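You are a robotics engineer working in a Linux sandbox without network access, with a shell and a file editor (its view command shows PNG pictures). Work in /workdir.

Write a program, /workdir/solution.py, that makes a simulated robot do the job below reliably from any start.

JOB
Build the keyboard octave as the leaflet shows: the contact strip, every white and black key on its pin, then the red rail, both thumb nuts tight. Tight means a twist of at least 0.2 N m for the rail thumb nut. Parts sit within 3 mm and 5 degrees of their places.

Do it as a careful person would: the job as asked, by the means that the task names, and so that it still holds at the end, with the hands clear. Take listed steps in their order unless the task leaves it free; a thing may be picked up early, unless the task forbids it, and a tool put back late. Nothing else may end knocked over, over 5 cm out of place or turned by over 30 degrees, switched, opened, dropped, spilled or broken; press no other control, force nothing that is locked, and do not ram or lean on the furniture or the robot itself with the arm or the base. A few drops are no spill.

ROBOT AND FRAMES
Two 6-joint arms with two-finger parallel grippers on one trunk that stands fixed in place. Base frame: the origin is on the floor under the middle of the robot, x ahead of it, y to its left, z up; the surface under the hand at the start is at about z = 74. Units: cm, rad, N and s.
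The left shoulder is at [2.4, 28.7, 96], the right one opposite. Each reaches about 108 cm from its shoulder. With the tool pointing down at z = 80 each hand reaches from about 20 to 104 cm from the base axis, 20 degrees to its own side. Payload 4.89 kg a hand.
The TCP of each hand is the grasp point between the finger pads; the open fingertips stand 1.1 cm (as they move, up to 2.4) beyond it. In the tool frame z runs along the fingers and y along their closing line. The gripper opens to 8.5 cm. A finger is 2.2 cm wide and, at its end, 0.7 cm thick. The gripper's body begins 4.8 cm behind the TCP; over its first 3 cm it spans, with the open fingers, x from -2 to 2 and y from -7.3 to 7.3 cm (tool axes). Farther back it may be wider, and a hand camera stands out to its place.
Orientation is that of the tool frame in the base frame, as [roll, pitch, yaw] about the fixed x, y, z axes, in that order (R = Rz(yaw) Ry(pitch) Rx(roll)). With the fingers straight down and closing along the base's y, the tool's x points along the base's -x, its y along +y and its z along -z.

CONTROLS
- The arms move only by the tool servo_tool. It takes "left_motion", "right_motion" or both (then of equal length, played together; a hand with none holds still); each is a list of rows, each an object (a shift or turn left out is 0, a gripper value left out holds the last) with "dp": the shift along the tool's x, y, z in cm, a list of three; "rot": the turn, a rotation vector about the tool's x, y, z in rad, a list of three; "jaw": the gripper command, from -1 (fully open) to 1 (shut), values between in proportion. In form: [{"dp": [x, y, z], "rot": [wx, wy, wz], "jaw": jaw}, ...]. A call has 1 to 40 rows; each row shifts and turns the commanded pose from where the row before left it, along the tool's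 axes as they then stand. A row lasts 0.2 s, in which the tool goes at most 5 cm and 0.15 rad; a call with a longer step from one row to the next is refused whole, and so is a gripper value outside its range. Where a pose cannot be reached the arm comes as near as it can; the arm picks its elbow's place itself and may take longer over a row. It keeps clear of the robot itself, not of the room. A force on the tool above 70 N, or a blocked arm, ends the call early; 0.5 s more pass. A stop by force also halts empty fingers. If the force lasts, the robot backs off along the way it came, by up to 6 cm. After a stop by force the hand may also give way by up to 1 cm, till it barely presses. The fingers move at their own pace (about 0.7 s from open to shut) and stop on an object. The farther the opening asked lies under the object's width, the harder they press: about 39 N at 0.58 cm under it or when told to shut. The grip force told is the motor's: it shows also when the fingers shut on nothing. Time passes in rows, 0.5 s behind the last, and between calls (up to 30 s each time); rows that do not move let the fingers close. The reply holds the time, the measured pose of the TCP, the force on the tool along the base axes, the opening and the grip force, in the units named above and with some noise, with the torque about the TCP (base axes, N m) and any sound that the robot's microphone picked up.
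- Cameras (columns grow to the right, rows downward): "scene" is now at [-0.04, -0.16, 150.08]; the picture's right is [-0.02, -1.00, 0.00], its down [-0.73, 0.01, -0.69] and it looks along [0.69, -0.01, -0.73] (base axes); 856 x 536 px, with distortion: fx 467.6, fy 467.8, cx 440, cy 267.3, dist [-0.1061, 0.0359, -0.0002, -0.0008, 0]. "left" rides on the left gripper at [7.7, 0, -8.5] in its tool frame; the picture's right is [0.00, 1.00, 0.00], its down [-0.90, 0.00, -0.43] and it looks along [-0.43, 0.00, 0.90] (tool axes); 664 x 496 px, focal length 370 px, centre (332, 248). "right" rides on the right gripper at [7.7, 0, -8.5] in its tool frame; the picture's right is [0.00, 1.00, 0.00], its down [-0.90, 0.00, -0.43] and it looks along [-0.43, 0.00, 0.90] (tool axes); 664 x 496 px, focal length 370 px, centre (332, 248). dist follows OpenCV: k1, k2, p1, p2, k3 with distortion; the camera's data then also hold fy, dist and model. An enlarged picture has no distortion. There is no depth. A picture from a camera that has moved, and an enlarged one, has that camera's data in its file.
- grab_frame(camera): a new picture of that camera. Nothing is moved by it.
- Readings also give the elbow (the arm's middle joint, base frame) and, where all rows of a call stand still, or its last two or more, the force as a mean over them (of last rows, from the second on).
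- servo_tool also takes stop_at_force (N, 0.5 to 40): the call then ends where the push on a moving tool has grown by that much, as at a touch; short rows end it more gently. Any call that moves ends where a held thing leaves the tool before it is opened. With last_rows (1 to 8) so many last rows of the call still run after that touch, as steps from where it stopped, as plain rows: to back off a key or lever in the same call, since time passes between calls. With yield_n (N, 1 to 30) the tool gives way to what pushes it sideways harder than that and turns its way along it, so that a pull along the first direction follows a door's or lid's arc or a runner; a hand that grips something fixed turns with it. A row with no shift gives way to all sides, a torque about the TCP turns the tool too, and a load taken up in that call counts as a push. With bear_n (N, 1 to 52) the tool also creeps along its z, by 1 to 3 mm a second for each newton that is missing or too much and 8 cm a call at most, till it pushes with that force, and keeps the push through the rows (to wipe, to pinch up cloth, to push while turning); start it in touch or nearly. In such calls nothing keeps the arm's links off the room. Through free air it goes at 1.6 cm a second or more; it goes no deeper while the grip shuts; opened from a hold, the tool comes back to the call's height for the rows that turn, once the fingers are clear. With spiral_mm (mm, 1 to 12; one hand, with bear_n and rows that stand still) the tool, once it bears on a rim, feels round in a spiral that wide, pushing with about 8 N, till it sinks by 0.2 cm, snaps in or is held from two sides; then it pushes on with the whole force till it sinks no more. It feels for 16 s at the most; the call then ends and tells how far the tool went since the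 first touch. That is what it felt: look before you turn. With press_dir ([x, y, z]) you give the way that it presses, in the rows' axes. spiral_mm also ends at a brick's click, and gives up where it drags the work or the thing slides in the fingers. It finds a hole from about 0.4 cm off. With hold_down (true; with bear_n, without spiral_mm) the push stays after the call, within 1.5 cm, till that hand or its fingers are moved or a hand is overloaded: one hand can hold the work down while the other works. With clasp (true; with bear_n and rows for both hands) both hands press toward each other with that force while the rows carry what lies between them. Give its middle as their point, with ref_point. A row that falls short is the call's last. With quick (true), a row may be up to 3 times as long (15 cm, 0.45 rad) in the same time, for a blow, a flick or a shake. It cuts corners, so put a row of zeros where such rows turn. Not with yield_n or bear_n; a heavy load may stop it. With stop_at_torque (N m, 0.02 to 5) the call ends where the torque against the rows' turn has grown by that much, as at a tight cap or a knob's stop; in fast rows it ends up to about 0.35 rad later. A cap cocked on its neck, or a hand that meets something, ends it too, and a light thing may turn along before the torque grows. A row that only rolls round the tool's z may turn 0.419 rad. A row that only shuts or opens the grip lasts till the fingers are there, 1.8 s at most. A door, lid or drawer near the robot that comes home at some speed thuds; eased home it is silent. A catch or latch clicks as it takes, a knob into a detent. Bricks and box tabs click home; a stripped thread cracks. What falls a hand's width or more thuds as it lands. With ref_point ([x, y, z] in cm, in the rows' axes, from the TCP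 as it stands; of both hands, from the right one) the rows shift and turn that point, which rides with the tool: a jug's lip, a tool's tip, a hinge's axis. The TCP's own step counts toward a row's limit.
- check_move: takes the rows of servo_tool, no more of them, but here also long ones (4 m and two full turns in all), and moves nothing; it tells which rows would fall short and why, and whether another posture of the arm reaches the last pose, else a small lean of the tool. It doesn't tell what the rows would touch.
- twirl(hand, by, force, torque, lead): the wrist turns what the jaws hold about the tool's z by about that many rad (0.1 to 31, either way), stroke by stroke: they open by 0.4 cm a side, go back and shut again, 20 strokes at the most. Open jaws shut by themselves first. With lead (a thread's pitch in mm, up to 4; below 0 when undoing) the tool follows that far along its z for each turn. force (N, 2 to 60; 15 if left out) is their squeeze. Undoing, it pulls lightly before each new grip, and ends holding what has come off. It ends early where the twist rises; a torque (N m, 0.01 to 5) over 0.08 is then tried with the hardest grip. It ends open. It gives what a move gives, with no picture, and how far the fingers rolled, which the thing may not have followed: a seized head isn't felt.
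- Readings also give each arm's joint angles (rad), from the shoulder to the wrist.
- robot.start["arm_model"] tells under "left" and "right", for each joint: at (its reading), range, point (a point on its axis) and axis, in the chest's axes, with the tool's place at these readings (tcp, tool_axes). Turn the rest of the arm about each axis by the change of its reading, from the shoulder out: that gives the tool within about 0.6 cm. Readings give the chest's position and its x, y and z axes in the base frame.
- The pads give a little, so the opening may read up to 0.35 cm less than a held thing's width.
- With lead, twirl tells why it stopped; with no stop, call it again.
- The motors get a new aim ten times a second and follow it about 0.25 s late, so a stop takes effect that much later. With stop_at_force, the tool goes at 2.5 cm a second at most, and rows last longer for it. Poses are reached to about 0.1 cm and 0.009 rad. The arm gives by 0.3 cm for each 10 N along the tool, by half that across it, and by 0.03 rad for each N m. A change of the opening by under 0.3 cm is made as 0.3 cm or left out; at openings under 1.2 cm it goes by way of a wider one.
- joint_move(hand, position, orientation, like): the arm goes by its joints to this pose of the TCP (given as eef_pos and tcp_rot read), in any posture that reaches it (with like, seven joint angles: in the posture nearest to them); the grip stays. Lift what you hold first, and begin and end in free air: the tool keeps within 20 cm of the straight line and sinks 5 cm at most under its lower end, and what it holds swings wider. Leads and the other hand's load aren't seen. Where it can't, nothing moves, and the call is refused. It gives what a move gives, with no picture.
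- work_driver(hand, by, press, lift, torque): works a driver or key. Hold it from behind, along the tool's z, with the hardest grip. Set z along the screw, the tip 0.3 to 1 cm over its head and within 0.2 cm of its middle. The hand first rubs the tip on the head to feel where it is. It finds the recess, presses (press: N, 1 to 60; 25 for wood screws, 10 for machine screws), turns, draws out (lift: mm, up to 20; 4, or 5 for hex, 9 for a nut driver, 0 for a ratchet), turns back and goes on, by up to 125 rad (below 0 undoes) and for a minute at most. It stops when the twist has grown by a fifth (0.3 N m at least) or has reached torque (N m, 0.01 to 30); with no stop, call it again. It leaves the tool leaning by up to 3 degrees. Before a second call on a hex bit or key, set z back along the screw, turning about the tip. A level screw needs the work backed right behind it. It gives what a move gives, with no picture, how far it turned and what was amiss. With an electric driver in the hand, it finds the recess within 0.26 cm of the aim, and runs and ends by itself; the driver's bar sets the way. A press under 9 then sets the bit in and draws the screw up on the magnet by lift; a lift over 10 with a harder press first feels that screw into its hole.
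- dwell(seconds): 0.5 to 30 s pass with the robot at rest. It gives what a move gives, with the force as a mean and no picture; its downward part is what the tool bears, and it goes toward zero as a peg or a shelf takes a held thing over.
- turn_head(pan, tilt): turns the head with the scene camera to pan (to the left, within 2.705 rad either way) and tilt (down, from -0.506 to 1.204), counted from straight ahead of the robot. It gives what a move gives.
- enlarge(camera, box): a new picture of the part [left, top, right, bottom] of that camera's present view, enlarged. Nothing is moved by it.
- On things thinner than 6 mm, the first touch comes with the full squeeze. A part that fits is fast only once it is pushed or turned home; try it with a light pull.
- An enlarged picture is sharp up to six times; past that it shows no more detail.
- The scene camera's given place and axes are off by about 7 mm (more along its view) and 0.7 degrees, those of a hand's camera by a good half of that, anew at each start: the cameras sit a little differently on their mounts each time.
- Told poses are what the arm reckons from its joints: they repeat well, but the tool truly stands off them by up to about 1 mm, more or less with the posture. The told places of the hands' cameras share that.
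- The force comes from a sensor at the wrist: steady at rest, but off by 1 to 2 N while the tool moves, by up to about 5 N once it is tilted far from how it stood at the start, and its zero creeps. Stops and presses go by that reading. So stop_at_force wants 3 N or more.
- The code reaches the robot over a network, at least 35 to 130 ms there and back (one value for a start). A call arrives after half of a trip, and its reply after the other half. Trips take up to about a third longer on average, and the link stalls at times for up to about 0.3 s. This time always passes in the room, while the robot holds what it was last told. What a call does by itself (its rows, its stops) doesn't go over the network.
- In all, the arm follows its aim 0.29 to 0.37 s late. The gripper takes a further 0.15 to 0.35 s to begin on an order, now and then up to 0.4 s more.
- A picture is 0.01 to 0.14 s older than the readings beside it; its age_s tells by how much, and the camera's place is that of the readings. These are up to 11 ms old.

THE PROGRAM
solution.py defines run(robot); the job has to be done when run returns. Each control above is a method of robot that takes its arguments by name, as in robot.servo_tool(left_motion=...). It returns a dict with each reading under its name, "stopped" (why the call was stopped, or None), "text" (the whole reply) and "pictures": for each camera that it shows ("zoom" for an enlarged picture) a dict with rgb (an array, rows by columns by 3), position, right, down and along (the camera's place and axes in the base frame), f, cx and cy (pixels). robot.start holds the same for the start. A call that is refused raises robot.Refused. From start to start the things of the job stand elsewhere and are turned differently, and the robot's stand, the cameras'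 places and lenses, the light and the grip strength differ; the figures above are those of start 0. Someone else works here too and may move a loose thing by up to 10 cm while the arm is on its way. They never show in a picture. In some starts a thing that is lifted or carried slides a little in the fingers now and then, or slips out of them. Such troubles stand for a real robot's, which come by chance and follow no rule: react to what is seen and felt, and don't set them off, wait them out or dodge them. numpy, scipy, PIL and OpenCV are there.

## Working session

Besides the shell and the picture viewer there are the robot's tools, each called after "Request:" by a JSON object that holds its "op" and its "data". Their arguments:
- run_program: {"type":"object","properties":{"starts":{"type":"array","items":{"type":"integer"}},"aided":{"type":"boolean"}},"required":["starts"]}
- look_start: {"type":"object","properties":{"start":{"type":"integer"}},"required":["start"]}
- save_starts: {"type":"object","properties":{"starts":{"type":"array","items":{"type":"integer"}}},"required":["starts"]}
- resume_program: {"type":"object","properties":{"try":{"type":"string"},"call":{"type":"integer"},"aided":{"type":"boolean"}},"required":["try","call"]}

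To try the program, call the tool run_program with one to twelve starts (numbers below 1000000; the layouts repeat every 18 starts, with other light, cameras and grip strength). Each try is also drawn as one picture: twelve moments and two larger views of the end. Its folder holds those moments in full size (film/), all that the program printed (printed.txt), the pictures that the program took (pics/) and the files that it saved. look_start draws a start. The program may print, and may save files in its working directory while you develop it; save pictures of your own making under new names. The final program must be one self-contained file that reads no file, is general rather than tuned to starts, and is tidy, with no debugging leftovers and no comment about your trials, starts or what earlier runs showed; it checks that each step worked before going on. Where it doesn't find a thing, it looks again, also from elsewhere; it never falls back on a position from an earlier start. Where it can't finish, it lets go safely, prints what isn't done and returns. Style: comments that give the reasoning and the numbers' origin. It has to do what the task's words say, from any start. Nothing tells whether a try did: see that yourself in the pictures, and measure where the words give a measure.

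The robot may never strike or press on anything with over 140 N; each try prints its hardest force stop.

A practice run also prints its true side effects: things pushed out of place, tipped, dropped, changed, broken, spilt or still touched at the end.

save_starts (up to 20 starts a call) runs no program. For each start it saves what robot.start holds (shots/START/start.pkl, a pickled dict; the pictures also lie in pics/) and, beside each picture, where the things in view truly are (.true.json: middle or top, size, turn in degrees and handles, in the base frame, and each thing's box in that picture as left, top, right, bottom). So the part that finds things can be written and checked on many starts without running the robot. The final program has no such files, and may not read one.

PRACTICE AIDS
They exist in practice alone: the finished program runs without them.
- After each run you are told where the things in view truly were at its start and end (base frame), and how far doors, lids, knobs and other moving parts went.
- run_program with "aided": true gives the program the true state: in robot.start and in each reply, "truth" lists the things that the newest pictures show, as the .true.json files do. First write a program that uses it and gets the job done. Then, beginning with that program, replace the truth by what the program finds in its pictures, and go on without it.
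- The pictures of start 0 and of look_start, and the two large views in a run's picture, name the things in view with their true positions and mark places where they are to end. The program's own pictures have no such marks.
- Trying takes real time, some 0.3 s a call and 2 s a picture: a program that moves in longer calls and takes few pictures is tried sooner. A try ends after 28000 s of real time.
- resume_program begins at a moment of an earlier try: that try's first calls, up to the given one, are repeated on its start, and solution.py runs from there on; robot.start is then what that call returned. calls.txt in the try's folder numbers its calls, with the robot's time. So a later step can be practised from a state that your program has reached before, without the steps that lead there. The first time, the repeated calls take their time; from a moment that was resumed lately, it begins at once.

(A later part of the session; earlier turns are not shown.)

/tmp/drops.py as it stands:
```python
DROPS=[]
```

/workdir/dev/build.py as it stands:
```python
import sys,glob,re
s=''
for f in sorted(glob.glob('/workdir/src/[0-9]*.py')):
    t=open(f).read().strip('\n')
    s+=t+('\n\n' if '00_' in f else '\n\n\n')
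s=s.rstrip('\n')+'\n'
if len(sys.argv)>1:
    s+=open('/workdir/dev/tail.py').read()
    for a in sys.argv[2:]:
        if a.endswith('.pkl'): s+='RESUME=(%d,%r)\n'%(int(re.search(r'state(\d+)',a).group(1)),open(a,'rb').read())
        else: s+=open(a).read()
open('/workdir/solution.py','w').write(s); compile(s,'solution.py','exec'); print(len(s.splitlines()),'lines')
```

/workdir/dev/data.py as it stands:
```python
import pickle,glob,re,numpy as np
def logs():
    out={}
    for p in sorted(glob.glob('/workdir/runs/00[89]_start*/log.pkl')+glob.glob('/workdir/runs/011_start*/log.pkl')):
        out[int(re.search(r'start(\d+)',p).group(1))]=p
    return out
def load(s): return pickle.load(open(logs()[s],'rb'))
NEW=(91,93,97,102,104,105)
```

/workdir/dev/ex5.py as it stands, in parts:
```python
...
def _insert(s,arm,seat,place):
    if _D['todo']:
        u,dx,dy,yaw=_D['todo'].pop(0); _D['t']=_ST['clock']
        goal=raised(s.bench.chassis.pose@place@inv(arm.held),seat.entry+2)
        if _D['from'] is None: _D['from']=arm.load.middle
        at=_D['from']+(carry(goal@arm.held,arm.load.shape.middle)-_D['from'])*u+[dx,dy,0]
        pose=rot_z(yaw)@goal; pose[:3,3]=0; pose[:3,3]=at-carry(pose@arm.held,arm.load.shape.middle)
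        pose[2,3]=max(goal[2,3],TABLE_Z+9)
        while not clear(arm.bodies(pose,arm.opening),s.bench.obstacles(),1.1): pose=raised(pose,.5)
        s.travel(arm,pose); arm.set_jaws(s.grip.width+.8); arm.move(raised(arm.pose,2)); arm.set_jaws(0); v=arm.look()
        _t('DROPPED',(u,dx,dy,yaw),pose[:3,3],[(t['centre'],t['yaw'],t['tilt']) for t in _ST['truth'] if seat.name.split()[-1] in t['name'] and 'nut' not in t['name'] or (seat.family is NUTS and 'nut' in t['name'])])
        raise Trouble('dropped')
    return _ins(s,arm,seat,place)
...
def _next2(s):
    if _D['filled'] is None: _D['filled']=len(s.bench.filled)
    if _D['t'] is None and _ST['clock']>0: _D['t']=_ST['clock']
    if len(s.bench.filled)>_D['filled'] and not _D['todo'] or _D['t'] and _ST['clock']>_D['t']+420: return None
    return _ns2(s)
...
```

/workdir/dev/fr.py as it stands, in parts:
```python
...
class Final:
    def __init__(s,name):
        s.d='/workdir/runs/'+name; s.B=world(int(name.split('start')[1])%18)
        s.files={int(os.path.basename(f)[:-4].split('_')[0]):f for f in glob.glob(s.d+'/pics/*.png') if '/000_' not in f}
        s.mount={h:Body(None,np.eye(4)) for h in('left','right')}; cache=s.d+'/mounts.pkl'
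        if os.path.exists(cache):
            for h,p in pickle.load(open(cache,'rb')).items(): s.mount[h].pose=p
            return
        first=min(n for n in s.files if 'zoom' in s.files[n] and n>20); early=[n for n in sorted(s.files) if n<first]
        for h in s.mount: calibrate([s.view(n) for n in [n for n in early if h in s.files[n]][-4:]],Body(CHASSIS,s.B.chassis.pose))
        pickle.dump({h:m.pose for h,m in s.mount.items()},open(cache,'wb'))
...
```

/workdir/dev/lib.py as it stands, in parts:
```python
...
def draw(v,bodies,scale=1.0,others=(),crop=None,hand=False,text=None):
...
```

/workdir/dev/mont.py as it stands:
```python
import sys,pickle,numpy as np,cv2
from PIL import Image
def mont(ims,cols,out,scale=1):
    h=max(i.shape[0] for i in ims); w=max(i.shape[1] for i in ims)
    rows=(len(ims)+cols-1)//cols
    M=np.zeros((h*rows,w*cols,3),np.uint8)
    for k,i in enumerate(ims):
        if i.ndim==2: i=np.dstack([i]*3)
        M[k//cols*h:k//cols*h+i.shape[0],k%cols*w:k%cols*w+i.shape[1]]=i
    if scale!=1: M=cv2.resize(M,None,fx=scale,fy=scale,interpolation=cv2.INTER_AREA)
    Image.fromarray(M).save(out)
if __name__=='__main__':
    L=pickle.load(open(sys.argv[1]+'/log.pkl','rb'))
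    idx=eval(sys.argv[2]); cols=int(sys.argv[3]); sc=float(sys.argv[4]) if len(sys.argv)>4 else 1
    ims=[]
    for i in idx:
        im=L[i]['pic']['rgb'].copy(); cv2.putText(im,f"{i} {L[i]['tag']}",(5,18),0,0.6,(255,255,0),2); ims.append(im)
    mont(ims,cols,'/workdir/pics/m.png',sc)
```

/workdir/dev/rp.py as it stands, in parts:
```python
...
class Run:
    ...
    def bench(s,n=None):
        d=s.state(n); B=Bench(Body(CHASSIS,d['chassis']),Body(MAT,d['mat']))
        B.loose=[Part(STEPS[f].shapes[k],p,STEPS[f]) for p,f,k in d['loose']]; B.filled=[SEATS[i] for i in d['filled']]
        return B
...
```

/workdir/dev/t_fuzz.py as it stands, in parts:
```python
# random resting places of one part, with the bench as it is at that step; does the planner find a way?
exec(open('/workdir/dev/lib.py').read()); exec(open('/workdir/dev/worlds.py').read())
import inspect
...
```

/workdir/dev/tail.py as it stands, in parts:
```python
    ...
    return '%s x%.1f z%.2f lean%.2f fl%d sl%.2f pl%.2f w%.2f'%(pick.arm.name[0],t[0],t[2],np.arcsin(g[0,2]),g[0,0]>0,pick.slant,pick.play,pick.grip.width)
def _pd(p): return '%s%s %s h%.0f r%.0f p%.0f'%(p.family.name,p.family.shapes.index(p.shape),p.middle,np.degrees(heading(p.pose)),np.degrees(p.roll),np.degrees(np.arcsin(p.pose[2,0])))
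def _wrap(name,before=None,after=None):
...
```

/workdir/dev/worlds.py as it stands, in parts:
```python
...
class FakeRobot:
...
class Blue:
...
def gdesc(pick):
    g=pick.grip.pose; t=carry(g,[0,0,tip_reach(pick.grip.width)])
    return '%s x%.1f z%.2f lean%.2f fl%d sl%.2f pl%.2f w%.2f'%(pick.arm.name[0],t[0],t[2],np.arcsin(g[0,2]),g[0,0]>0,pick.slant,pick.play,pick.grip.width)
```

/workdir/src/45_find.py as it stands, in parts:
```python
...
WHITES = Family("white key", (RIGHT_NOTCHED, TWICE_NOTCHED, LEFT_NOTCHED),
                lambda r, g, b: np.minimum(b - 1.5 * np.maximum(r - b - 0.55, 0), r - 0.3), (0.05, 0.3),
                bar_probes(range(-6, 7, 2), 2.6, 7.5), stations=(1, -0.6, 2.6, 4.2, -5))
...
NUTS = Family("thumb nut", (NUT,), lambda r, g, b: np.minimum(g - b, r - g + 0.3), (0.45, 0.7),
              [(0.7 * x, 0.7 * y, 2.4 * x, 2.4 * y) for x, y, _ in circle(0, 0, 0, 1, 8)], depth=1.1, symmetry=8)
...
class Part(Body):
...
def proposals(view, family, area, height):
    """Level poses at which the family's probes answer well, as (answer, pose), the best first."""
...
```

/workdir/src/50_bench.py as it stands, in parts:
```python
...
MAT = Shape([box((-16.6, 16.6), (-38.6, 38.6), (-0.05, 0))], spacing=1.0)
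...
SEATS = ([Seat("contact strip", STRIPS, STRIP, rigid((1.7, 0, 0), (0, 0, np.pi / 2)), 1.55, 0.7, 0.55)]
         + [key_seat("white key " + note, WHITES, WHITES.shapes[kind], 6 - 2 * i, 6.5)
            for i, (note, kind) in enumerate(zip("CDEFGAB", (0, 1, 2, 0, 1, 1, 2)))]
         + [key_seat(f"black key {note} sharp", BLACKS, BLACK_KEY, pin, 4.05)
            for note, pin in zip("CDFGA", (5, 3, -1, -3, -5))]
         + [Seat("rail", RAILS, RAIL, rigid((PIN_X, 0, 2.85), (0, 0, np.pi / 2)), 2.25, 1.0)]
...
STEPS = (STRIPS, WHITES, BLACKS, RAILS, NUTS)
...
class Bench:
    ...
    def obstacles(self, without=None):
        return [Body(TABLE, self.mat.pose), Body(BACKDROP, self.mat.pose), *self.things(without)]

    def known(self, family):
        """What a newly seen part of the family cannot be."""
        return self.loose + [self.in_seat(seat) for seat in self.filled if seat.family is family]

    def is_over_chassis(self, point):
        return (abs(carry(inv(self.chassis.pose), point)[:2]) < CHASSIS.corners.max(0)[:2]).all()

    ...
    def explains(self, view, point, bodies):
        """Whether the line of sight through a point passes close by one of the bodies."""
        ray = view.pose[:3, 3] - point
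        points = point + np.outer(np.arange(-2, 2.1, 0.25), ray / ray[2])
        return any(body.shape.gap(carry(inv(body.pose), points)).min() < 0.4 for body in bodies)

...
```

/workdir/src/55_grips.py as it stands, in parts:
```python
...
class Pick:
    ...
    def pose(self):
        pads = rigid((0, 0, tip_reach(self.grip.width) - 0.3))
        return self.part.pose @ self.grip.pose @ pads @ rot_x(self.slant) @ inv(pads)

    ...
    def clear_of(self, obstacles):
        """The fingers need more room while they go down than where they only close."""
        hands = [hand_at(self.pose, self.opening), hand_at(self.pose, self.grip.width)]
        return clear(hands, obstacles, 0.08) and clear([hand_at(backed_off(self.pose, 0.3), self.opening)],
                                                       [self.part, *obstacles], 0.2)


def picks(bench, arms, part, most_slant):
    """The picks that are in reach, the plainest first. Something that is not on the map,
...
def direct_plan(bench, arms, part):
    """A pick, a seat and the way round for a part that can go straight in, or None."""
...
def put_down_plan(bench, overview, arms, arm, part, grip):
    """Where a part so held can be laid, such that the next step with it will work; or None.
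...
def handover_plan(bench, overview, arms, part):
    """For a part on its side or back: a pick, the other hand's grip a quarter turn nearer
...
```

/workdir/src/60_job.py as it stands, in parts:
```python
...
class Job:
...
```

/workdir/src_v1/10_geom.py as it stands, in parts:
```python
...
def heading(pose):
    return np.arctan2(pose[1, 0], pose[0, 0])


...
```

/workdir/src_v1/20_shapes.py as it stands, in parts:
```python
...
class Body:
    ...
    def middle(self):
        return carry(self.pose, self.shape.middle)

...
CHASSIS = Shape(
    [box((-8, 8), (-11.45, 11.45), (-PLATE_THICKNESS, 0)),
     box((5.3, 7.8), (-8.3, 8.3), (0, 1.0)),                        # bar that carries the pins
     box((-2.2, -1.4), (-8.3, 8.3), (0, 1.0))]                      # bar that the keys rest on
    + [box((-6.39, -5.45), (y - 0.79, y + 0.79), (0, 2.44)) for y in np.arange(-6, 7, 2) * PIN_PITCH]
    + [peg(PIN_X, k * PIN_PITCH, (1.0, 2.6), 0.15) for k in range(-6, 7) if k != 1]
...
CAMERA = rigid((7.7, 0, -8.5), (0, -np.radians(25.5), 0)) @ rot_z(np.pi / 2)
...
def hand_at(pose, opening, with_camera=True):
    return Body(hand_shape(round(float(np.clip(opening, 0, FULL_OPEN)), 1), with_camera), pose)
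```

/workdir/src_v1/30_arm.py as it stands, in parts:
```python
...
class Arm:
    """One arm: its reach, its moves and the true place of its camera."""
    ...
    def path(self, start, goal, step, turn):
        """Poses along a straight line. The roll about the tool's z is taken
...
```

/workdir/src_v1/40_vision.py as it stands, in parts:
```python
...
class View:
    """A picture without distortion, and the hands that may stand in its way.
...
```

```bash
cd /workdir && cp dev/final_v1.py solution.py; cut -c1-230 runs/024_start20/trace.txt | grep -v "state saved\|missing\|  chassis" | head -50
```

```text
[181 360] turn_over l x0.0 z0.30 lean0.00 fl0 sl0.00 pl0.60 w2.00 | r x9.2 z0.15 lean0.00 fl0 sl0.00 pl0.60 w0.30 [ 73.02 -17.74  80.58]
[181 360] take contact strip0 [72.85 19.04 75.31] h-0 r180 p-0 l x0.0 z0.30 lean0.00 fl0 sl0.00 pl0.60 w2.00
[185 369]   took: refit [-0.08  0.01 -0.   -0.    0.08 -0.18] open 1.99 off [-0.02  0.02 -0.02  0.38  0.19 -0.29] true contact stri [72.9, 19.0, 75.6] yaw-180.0 tilt180
[187 375] take contact strip0 [ 72.9  -17.9   80.29] h-0 r135 p0 r x9.2 z0.15 lean0.00 fl0 sl0.00 pl0.60 w0.30
[191 383]   took: refit [ 0.18  0.   -0.54 -0.14 -0.13  0.01] open 0.41 off [-0.01  0.01 -0.07 -0.1  -0.35  0.23] true contact stri [73.0, -17.7, 80.5] yaw180.0 tilt135
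[193 386] put_down right
[196 397]    stop row 18 (right hand): the force on the tool changed by as much as [82.25, -16.38, 78.62] [1.2, 0.5, -0.1]
[198 400] survey contact strip
[202 403] inspect contact strip [ 73.06 -17.93] -> [('contact strip0 [ 73.01 -17.16  75.31] h-0 r0 p-0', 'true contact stri [73.0, -17.2, 75.6] yaw180.0 tilt0')]
[202 403] take contact strip0 [ 73.01 -17.16  75.31] h-0 r0 p-0 r x0.0 z0.10 lean0.00 fl0 sl0.00 pl0.60 w2.00
[206 412]   took: refit [ 0.01  0.04  0.   -0.01 -0.21 -0.07] open 1.99 off [-0.03 -0.06  0.06 -0.21 -0.07  0.01] true contact stri [72.9, -17.2, 75.6] yaw180.0 tilt0
[207 414] insert contact strip [1.7 0.  0. ]
[210 418]   load [-0.11 -0.04 -0.05 -0.01 -0.03 -0.28] ev [0.85 0.64 0.96 0.92] REL [ 0.02 -0.02  3.44 -0.37 -0.1  -0.27] ch [81.07  4.  ] -0.2 open 1.87 [82.8, 3.9, 79.5] yaw-90.0 tilt0
[214 424]   load [-0.1  -0.1  -0.06  0.14 -0.25  0.11] ev [0.78 0.72 0.93 0.9 ] REL [ 0.04 -0.    0.11  0.14  0.16  0.58] ch [81.09  4.  ] -0.2 open 1.87 [82.7, 3.9, 76.2] yaw-90.0 tilt0
[218 431]    stop row 11 (right hand): the force on the tool changed by as much as [82.71, 4.06, 79.01] [0.3, -1.0, 1.1]
[219 432]   pressed 0.52
[219 432] recover
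[224 439] END
```

```bash
cd /workdir && grep "state saved" runs/019_start20/trace.txt | tr '\n' ' '; python - <<'EOF'
s=open('/workdir/dev/ex5.py').read()
s=s.replace("u,dx,dy,yaw=_D['todo'].pop(0);","u,dx,dy,yaw=_D['todo'].pop(0); _D['filled']=len(s.bench.filled);")
s=s.replace("if len(s.bench.filled)>_D['filled'] and not _D['todo'] or","if len(s.bench.filled)>_D['filled'] and not _D['todo'] and not s.doubted and not any(s.bench.is_over_chassis(p.middle) for p in s.bench.loose) or")
s=s.replace("_D['t']+420","_D['t']+260")
s=s.replace("if seat.name.split()[-1] in t['name'] and 'nut' not in t['name'] or (seat.family is NUTS and 'nut' in t['name'])","if norm(np.array(t['centre'])[:2]-at[:2])<5")
s+='''
Job.leave=lambda s:None
'''
open('/workdir/dev/ex5.py','w').write(s)
EOF
echo "DROPS=[(0.8,0,0,0.3),(1.0,-0.3,0.3,0.03),(0.9,-1,1,-0.15),(0.65,0,0,0.6),(1.0,0.1,-0.1,0)]" > /tmp/drops.py; python dev/build.py dev runs/019_start20/state193.pkl /tmp/drops.py dev/ex5.py
```

```text
[28 45] state saved; filled 0 [95 222] state saved; filled 0 [112 259] state saved; filled 1 [122 278] state saved; filled 1 [132 314] state saved; filled 1 [150 359] state saved; filled 2 [175 398] state saved; filled 3 [193 429] state saved; filled 4 [211 459] state saved; filled 5 [229 490] state saved; filled 6 [246 518] state saved; filled 7 [263 550] state saved; filled 8 [281 585] state saved; filled 9 [298 619] state saved; filled 10 [315 649] state saved; filled 11 [332 684] state saved; filled 12 [351 750] state saved; filled 12 [356 761] state saved; filled 12 [374 798] state saved; filled 13 [391 827] state saved; filled 14 [410 858] state saved; filled 15 [429 893] state saved; filled 16 [483 1011] state saved; filled 16 [538 1136] state saved; filled 16 1935 lines
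```

Request:
{"op": "resume_program", "data": {"try": "019_start20", "call": 193, "aided": true}}

```text
start 20: the simulator could not run this start; take another
```

```bash
cd /workdir && cp dev/final_v1.py solution.py; cut -c1-210 runs/025_start20/trace.txt | grep -v "state saved\|missing\|  chassis\|survey\|recover\|took:" | head -70
```

```text
[194 0] take white key0 [ 72.02 -23.95  75.96] h2 r0 p0 r x1.0 z1.05 lean0.00 fl0 sl0.00 pl0.60 w1.66
[205 449] DROPPED (0.8, 0, 0, 0.3) [80.04 -0.97 83.91] [([81.0, -0.8, 77.6], -90.0, 0), ([78.8, -1.8, 79.4], -68.0, 0), ([81.1, 1.6, 77.6], -90.0, 0)]
[214 464] inspect white key [79.03 -1.54] -> [('white key0 [78.85 -1.72 79.39] h22 r-0 p0', 'true right notche [78.8, -1.8, 79.4] yaw-68.0 tilt0')]
[214 464] take white key0 [78.85 -1.72 79.39] h22 r-0 p0 r x1.0 z1.05 lean0.00 fl0 sl0.00 pl0.60 w1.66
[224 493] DROPPED (1.0, -0.3, 0.3, 0.03) [81.62  4.67 83.91] [([82.7, 3.9, 76.2], -90.0, 0), ([80.5, 4.1, 79.1], -87.0, 15), ([81.1, 1.6, 77.6], -90.0, 0), ([81.0, 6.4, 77.6], -90.0, 0)]
[233 508] inspect white key [80.61  4.35] -> [('white key0 [80.38  4.12 79.14] h3 r14 p1', 'true right notche [80.5, 4.1, 79.1] yaw-87.0 tilt15')]
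[233 508] take white key0 [80.38  4.12 79.14] h3 r14 p1 l x1.0 z1.05 lean0.00 fl0 sl0.00 pl0.60 w1.66
[243 539] DROPPED (0.9, -1, 1, -0.15) [80.09  8.76 83.91] [([79.0, 8.9, 78.3], -92.0, 26), ([81.0, 6.3, 77.6], -90.0, 0)]
[252 554] inspect white key [79.09  8.62] -> [('white key0 [78.92  9.02 78.22] h-3 r-22 p-2', 'true right notche [79.0, 8.9, 78.3] yaw-92.0 tilt26')]
[252 554] take white key0 [78.92  9.02 78.22] h-3 r-22 p-2 l x1.0 z1.05 lean0.00 fl0 sl0.00 pl0.60 w1.66
[258 577]    stop row 4 (left hand): the held thing left the tool; the commanded p [79.43, 5.65, 84.57] [-0.1, 0.7, 0.4]
[258 577]   ! go the left arm did not arrive: stopped in row 4 (left hand): the held thing left the tool; the commanded pose is now the measured one
[267 591] inspect white key [78.37  4.55] -> []
[273 618] inspect white key [104.48  22.79] -> []
[278 644] inspect white key [103.48  -3.21] -> [('white key2 [102.5   -2.78  76.82] h-96 r0 p-0', 'true loose black  [94.6, -3.5, 76.5] yaw-47.0 tilt0')]
[286 681] inspect white key [75.81 46.86] -> [('white key2 [75.82 46.83 74.93] h-179 r0 p-0', 'true left notched [75.9, 46.8, 74.9] yaw91.0 tilt0')]
[291 703] inspect white key [102.5   -2.78] -> [('white key0 [102.47  -3.68  76.12] h-96 r108 p-0', 'true loose black  [94.6, -3.5, 76.5] yaw-47.0 tilt0')]
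[291 703] take white key1 [71.9  32.04 75.96] h-2 r0 p0 l x1.0 z1.05 lean0.00 fl0 sl0.00 pl0.60 w1.09
[302 749] DROPPED (1.0, 0.1, -0.1, 0) [82.04  8.67 83.91] [([78.7, 8.5, 77.6], -91.0, 1), ([80.8, 8.7, 79.4], -90.0, 1), ([81.0, 6.3, 77.6], -90.0, 0)]
[311 764] inspect white key [81.11  8.7 ] -> [('white key1 [80.75  8.79 79.39] h-0 r-0 p-1', 'true twice notche [80.8, 8.7, 79.4] yaw-90.0 tilt1')]
[311 764] take white key0 [71.91 37.53 75.96] h3 r0 p-0 l x1.0 z1.05 lean0.00 fl0 sl0.00 pl0.60 w1.66
[316 802] insert white key F [0. 0. 1.]
[319 807]   load [-0.08  0.06 -0.03 -0.36  0.01  0.02] ev [0.97 1.   0.86 0.84] REL [-0.11  0.11  3.65 -0.15  0.12 -0.01] ch [80.91  4.01] 0.0 open 1.68 [81.0, 4.0, 81.2] yaw-90.0 tilt0
[323 812]   load [-0.03  0.08 -0.04 -0.2  -0.07  0.03] ev [0.97 0.99 0.81 0.85] REL [ 0.03  0.02  0.79  0.   -0.36  0.  ] ch [80.93  4.01] 0.1 open 1.68 [81.1, 3.9, 78.4] yaw-90.0 tilt0
[327 819]    stop row 14 (left hand): the force on the tool changed by as much as  [82.01, 4.24, 80.89] [0.1, 0.6, 1.7]
[328 820]   pressed 0.06
[328 820] take white key2 [75.82 46.83 74.93] h-179 r0 p-0 l x1.0 z1.05 lean0.00 fl0 sl0.00 pl0.60 w1.66
[333 850] insert white key B [ 0.   -7.07  1.  ]
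[336 857]   load [-0.09  0.13 -0.01  0.08  0.48 -0.02] ev [0.99 0.99 0.83 0.85] REL [ 0.04  0.1   3.86 -0.13  0.31  0.24] ch [80.94  4.01] 0.1 open 1.68 81.1, -3.1, 81.3] yaw-90.0 tilt1
[340 863]   load [-0.12  0.11 -0.07 -0.29  0.05 -0.03] ev [1.   1.   0.9  0.83] REL [-0.    0.01  0.16 -0.38 -0.13  0.12] ch [80.93  4.04] 0.1 open 1.68 81.0, -3.1, 77.7] yaw-90.0 tilt0
[344 871]    stop row 14 (left hand): the force on the tool changed by as much as  [82.01, -3.46, 80.9] [-0.3, 0.7, 1.7]
[345 872]   pressed 0.06
```

```bash
cd /workdir; md5sum solution.py dev/final_v1.py; ls -la --time-style=full-iso runs/025_start20 | head -40; wc -l runs/025_start20/trace.txt; tail -12 runs/025_start20/trace.txt | cut -c1-200; tail -5 runs/025_start20/calls.txt; cat runs/025_start20/printed.txt | tail; ps aux --sort=-%cpu | head -5 | cut -c1-200
```

```text
10552796792862f7db7c4c1f6e2f6c7d  solution.py
10552796792862f7db7c4c1f6e2f6c7d  dev/final_v1.py
total 272
drwxr-xr-x  4 agent agent   4096 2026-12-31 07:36:45.104363074 +0000 .
drwxr-xr-x 73 agent agent   4096 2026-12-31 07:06:50.564443664 +0000 ..
drwxr-xr-x  2 agent agent  12288 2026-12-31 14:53:31.079186193 +0000 .link
drwxr-xr-x  2 agent agent   4096 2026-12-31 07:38:04.958279790 +0000 pics
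-rw-r--r--  1 agent agent    264 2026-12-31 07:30:14.304380624 +0000 printed.txt
-rw-r--r--  1 agent agent 115487 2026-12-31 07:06:50.568999100 +0000 solution.py
-rw-r--r--  1 agent agent   4721 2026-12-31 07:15:53.372419288 +0000 state194.pkl
-rw-r--r--  1 agent agent   4754 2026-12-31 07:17:06.774276761 +0000 state210.pkl
-rw-r--r--  1 agent agent   4755 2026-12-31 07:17:44.900074674 +0000 state214.pkl
-rw-r--r--  1 agent agent   4754 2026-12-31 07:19:15.078221763 +0000 state229.pkl
-rw-r--r--  1 agent agent   4755 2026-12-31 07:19:48.583346768 +0000 state233.pkl
-rw-r--r--  1 agent agent   4754 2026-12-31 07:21:10.795951059 +0000 state248.pkl
-rw-r--r--  1 agent agent   4755 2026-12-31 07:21:43.798494293 +0000 state252.pkl
-rw-r--r--  1 agent agent   4754 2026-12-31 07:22:54.578155213 +0000 state263.pkl
-rw-r--r--  1 agent agent   4755 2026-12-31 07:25:39.300497599 +0000 state278.pkl
-rw-r--r--  1 agent agent   4753 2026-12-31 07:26:39.660831417 +0000 state282.pkl
-rw-r--r--  1 agent agent   4755 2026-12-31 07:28:19.807996655 +0000 state291.pkl
-rw-r--r--  1 agent agent   4754 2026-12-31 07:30:34.096880310 +0000 state307.pkl
-rw-r--r--  1 agent agent   4755 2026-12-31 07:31:12.484378011 +0000 state311.pkl
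-rw-r--r--  1 agent agent   4591 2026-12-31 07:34:11.661165729 +0000 state328.pkl
-rw-r--r--  1 agent agent   4427 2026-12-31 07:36:45.106315493 +0000 state345.pkl
-rw-r--r--  1 agent agent   6345 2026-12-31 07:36:45.106315493 +0000 trace.txt
78 runs/025_start20/trace.txt
[323 812]   load [-0.03  0.08 -0.04 -0.2  -0.07  0.03] ev [0.97 0.99 0.81 0.85] REL [ 0.03  0.02  0.79  0.   -0.36  0.  ] ch [80.93  4.01] 0.1 open 1.68 [81.1, 3.9, 78.4] yaw-90.0 tilt0
[327 819]    stop row 14 (left hand): the force on the tool changed by as much as  [82.01, 4.24, 80.89] [0.1, 0.6, 1.7]
[328 820]   pressed 0.06
[328 820] state saved; filled 5
[328 820] take white key2 [75.82 46.83 74.93] h-179 r0 p-0 l x1.0 z1.05 lean0.00 fl0 sl0.00 pl0.60 w1.66
[332 849]   took: refit [-0.13 -0.03  0.01 -0.   -0.12 -0.06] open 1.68 off [-0.03  0.07 -0.04 -0.09 -0.11  0.04] true left notched [75.9, 46.8, 74.9] yaw91.0 tilt0
[333 850] insert white key B [ 0.   -7.07  1.  ]
[336 857]   load [-0.09  0.13 -0.01  0.08  0.48 -0.02] ev [0.99 0.99 0.83 0.85] REL [ 0.04  0.1   3.86 -0.13  0.31  0.24] ch [80.94  4.01] 0.1 open 1.68 81.1, -3.1, 81.3] yaw-90.0 tilt1
[340 863]   load [-0.12  0.11 -0.07 -0.29  0.05 -0.03] ev [1.   1.   0.9  0.83] REL [-0.    0.01  0.16 -0.38 -0.13  0.12] ch [80.93  4.04] 0.1 open 1.68 81.0, -3.1, 77.7] yaw-90.0 tilt0
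[344 871]    stop row 14 (left hand): the force on the tool changed by as much as  [82.01, -3.46, 80.9] [-0.3, 0.7, 1.7]
[345 872]   pressed 0.06
[345 872] state saved; filled 6
Setback: dropped
Setback: dropped
Setback: dropped
Setback: the left arm did not arrive: stopped in row 4 (left hand): the held thing left the tool; the commanded pose is now the measured one
Setback: one white key has been taken for another kind
Setback: dropped
USER       PID %CPU %MEM    VSZ   RSS TTY      STAT START   TIME COMMAND
root         1  0.3  0.3  67488 14484 ?        S<Ll Dec30   7:21 /process_api --firecracker-init --addr 0.0.0.0:2024 --max-ws-buffer-size 32768 --block-local-connections --log-vsock-port 5002 --contro
root     10707  0.1  0.0      0     0 ?        I    14:53   0:00 [kdamond.0]
root        43  0.0  0.0      0     0 ?        SN   Dec30   0:09 [khugepaged]tail: cannot open 'runs/025_start20/calls.txt' for reading: No such file or directory
```

```bash
cd /workdir && ls -lt --time-style=full-iso runs/025_start20/pics | head -8; cat > dev/t_x.py <<'EOF'
exec(open('/workdir/dev/lib.py').read()); exec(open('/workdir/dev/worlds.py').read())
def pd(p): return p and '%s%s %s h%.0f r%.0f p%.0f'%(p.family.name,p.family.shapes.index(p.shape),p.middle.round(2),np.degrees(heading(p.pose)),np.degrees(p.roll),np.degrees(np.arcsin(p.pose[2,0])))
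d=pickle.load(open('/workdir/runs/025_start20/state345.pkl','rb'))
B=Bench(Body(CHASSIS,d['chassis']),Body(MAT,d['mat'])); B.loose=[Part(STEPS[f].shapes[k],p,STEPS[f]) for p,f,k in d['loose']]; B.filled=[SEATS[i] for i in d['filled']]
print([s.name for s in B.filled],d['doubted'])
arms=[Arm(FakeRobot(2),n) for n in ('left','right')]; V=Blue(); V.B=B
for p in B.loose:
    if p.family is WHITES:
        print(pd(p),flush=True); t=time.time(); r=direct_plan(B,arms,p); print('  direct',r and gdesc(r[0]),'%.1fs'%(time.time()-t),flush=True)
        if p.quarter: t=time.time(); r=handover_plan(B,V,arms,p); print('  hand',bool(r),'%.1fs'%(time.time()-t),flush=True)
        t=time.time(); ob=B.obstacles(p); K=list(itertools.islice((k for k in picks(B,arms,p,.6) if k.clear_of(ob)),20)); print('  picks',len(K),'%.1fs'%(time.time()-t),flush=True)
        for k in K[:2]:
            t=time.time(); r=put_down_plan(B,V,arms,k.arm,p,k.grip); print('  put',gdesc(k),r is not None,'%.1fs'%(time.time()-t),flush=True)
EOF
OMP_NUM_THREADS=1 timeout 400 python dev/t_x.py
```

```text
total 21036
-rw-r--r-- 1 agent agent    270 1970-01-01 00:00:00.000000000 +0000 230_scene.json
-rw-r--r-- 1 agent agent 697054 1970-01-01 00:00:00.000000000 +0000 230_scene.png
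-rw-r--r-- 1 agent agent    197 1970-01-01 00:00:00.000000000 +0000 233_right.json
-rw-r--r-- 1 agent agent 340658 1970-01-01 00:00:00.000000000 +0000 233_right.png
-rw-r--r-- 1 agent agent    193 1970-01-01 00:00:00.000000000 +0000 241_right.json
-rw-r--r-- 1 agent agent 368270 1970-01-01 00:00:00.000000000 +0000 241_right.png
-rw-r--r-- 1 agent agent    190 1970-01-01 00:00:00.000000000 +0000 247_zoom.json
['contact strip', 'white key A', 'white key G', 'white key E', 'white key F', 'white key B'] []
white key0 [102.47  -3.68  76.12] h-96 r108 p-0
  direct None 0.0s
  hand False 3.5s
  picks 20 0.6s
  put r x2.7 z0.90 lean-0.15 fl0 sl-0.12 pl0.60 w1.80 True 0.1s
  put r x2.7 z0.90 lean-0.15 fl1 sl0.12 pl0.60 w1.80 True 0.1s
white key1 [80.75  8.79 79.39] h-0 r-0 p-1
  direct None 21.8s
  picks 20 0.4s
```

```bash
cd /workdir && cat > dev/t_y.py <<'EOF'
exec(open('/workdir/dev/lib.py').read()); exec(open('/workdir/dev/worlds.py').read())
import os
D='/workdir/runs/025_start20'
def state(n):
    d=pickle.load(open(f'{D}/state{n}.pkl','rb'))
    B=Bench(Body(CHASSIS,d['chassis']),Body(MAT,d['mat'])); B.loose=[Part(STEPS[f].shapes[k],p,STEPS[f]) for p,f,k in d['loose']]; B.filled=[SEATS[i] for i in d['filled']]
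    return B,d
FILES=sorted(glob.glob(D+'/pics/*.png'),key=lambda f:int(os.path.basename(f).split('_')[0]))
def view(n,d):
    f=[f for f in FILES if int(os.path.basename(f).split('_')[0])==n][0]; p=json.load(open(f[:-4]+'.json')); p['rgb']=cv2.imread(f)[...,::-1].copy(); h=f[:-4].split('_')[-1]
    v=View(p,Body(None,d['head'] if h in('zoom','scene') else d['mounts'][h=='right']))
    if h in('left','right'): v.hands=[hand_at(v.told@inv(CAMERA),0,False)]
    v.rgb=p['rgb']; v.n=n; v.h=h; return v
def pd(p): return p and '%s%s %s h%.0f r%.0f p%.0f'%(p.family.name,p.family.shapes.index(p.shape),p.middle.round(2),np.degrees(heading(p.pose)),np.degrees(p.roll),np.degrees(np.arcsin(p.pose[2,0])))
EOF
cat > dev/t_x.py <<'EOF'
exec(open('/workdir/dev/t_y.py').read())
B,d=state(263); print([(STEPS[f].name,p[:3,3]) for f,p in d['doubted']])
ns=[int(os.path.basename(f).split('_')[0]) for f in FILES]; print([os.path.basename(f)[:-4] for f in FILES][14:36])
V=[view(n,d) for n in ns[19:31]]
mont([cv2.resize(draw(v,[],1,text='%d %s'%(v.n,v.h)),(440,330)) for v in V],4,'/workdir/pics/x.png')
EOF
OMP_NUM_THREADS=1 timeout 100 python dev/t_x.py
```

```text
[('white key', array([78.372,  4.553, 79.16 ]))]
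['290_left', '292_left', '295_left', '304_zoom', '306_left', '308_left', '311_zoom', '313_left', '315_left', '318_right', '321_right', '325_zoom', '328_left', '330_left', '333_right', '335_right', '339_left', '347_left', '352_zoom', '354_left', '356_left', '359_left']
```

View /workdir/pics/x.png

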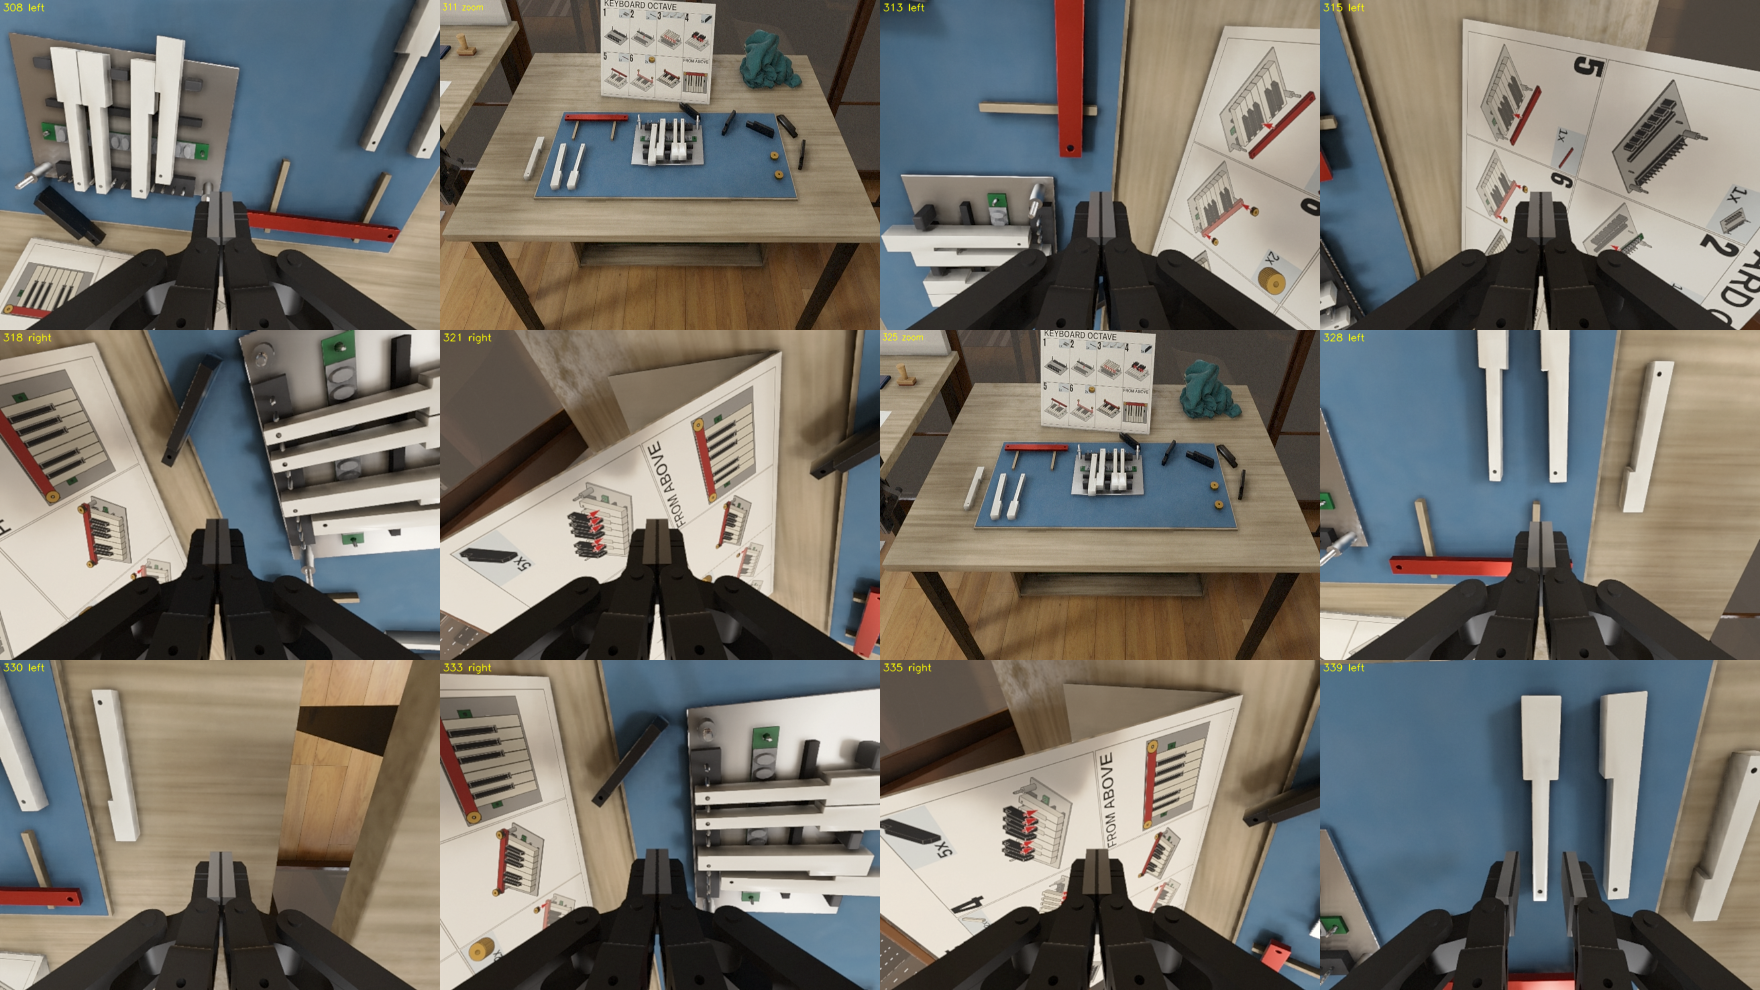

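```bash
cd /workdir && cat > dev/t_x.py <<'EOF'
exec(open('/workdir/dev/t_y.py').read())
B,d=state(263); print('mat',B.mat.pose[:3,3])
def onplane(v,u,z=74.0):
    r=v.pose[:3,:3]@np.r_[(np.array(u)*664/440-v.centre)/v.focal,1]; o=v.pose[:3,3]; return o+r*(z-o[2])/r[2]
print('leaflet corner',onplane(view(318,d),(95,345-330)),onplane(view(333,d),(552-440,675-660)),onplane(view(313,d),(1225-880,28)),onplane(view(315,d),(1465-1320,20)))
for n in (306,308,311):
    v=view(n,d); x,y,z=78.4,4.5,79.16
    for zz in ((79.16,78.0) if n!=311 else (76.3,78.0)):
        P=proposals(v,WHITES,(x-15,x+15,y-15,y+15),zz)
        print(n,zz,[(round(float(a),2),p[:2,3].round(1),round(np.degrees(heading(p))),B.explains(v,p[:3,3],B.known(WHITES))) for a,p in P])
EOF
OMP_NUM_THREADS=1 timeout 100 python dev/t_x.py
```

```text
mat [78.984  4.043 75.081]
leaflet corner [101.047 -10.929  74.   ] [100.613 -11.191  74.   ] [105.194  30.708  74.   ] [105.161  30.696  74.   ]
306 79.16 [(0.7, array([80.6,  5.5]), 0, True), (0.64, array([78.4,  8.5]), 0, False), (0.62, array([80.6,  1.2]), 0, True), (0.59, array([80.6, -0.8]), 0, True), (0.46, array([78.6,  3.5]), 44, False), (0.37, array([72.9, -3.5]), 56, False), (0.36, array([74.9,  3.2]), 108, False), (0.35, array([70.4, 10.5]), 136, False), (0.32, array([89.6,  4.8]), 168, False), (0.32, array([71.9,  2.2]), 152, False), (0.31, array([71.6, -2. ]), 28, False)]
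306 78.0 [(0.72, array([81.2,  6. ]), 0, True), (0.68, array([78.6,  9.2]), 0, False), (0.55, array([80.9,  1.8]), 0, True), (0.55, array([80.9, -0.5]), 0, True), (0.47, array([77.6,  4. ]), 56, False), (0.4, array([74.9,  4. ]), 104, False), (0.37, array([79.9,  3.8]), 56, False), (0.36, array([70.6, 11.5]), 128, False), (0.35, array([72.9, -3.2]), 56, False), (0.34, array([69.6,  8.8]), 172, False), (0.33, array([90.2,  5.2]), 168, False), (0.33, array([72.2,  2.5]), 152, False), (0.32, array([71.9, -0.5]), 20, False)]
308 79.16 [(0.67, array([80.6,  6.2]), 0, True), (0.64, array([80.4,  1.5]), 4, True), (0.64, array([78.6,  9.2]), 0, False), (0.54, array([80.6, -0.5]), 0, True), (0.48, array([78.6,  4.2]), 44, False), (0.39, array([82.6,  4.2]), 136, False), (0.39, array([74.9,  3.8]), 108, True), (0.36, array([70.4, 11.2]), 136, False), (0.34, array([71.6,  2. ]), 160, False), (0.33, array([89.4,  5.2]), 168, False), (0.33, array([87.4, -4.2]), 104, False), (0.33, array([80.6,  3.5]), 28, False), (0.32, array([72.9, -2.8]), 56, False), (0.32, array([69.6,  8.8]), 172, False), (0.31, array([71.6,  0. ]), 20, False), (0.3, array([81.4, 11.5]), 124, False)]
308 78.0 [(0.68, array([81.2,  5.8]), 0, True), (0.67, array([78.6,  9.2]), 0, False), (0.61, array([80.9,  1.5]), 0, True), (0.6, array([80.9, -1. ]), 0, True), (0.43, array([77.9,  3.8]), 56, True), (0.42, array([74.9,  3.8]), 120, True), (0.38, array([84.2, -3. ]), 136, False), (0.36, array([70.2, 11.2]), 136, False), (0.35, array([80.4,  3.8]), 56, False), (0.34, array([90.2,  5. ]), 168, False), (0.34, array([71.9,  1.5]), 156, False), (0.33, array([69.6,  8.5]), 172, False), (0.33, array([83.6,  3.8]), 136, False), (0.33, array([71.9, -1.2]), 28, False), (0.31, array([72.9, -3.5]), 56, False)]
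311 76.3 [(0.87, array([79.4, 14.2]), 4, False), (0.72, array([83.4,  6. ]), 0, True), (0.66, array([80.4,  9.2]), 0, False), (0.62, array([82.4, -0.2]), 176, True), (0.6, array([82.9,  1.8]), 0, True), (0.43, array([74.6,  6.2]), 108, True), (0.42, array([79.2, 11.8]), 152, False), (0.41, array([88.4, 14.5]), 0, False), (0.41, array([80.9,  4. ]), 48, False), (0.37, array([70.6, 12.5]), 20, False), (0.36, array([75.2, 11.5]), 124, False), (0.36, array([75.2, -3. ]), 56, False), (0.34, array([73.9,  2.2]), 152, True), (0.33, array([70.6, 14.5]), 168, False), (0.33, array([83.4,  4. ]), 44, False), (0.33, array([92.4,  5.2]), 168, False), (0.33, array([71.4,  9. ]), 172, False), (0.32, array([73.2, -0.2]), 8, True)]
311 78.0 [(0.85, array([77.9, 14. ]), 4, False), (0.69, array([81.4,  5.8]), 0, True), (0.66, array([78.9,  9. ]), 0, False), (0.64, array([80.6, -0.2]), 176, True), (0.59, array([81.4,  1.8]), 0, True), (0.41, array([72.6,  6.2]), 104, True), (0.4, array([77.6, 11.8]), 152, False), (0.4, array([69.2, 12.2]), 20, False), (0.4, array([78.6,  3.8]), 56, False), (0.39, array([86.6, 14.2]), 0, False), (0.38, array([69.2, 15. ]), 160, False), (0.37, array([73.4, 11.2]), 124, False), (0.36, array([73.2, -3.2]), 56, False), (0.36, array([69.6,  8.8]), 172, False), (0.32, array([90.4,  5. ]), 168, False), (0.32, array([81.2,  3.8]), 44, False), (0.32, array([71.4,  3.2]), 148, False), (0.3, array([78.6, -2.8]), 136, False)]
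```

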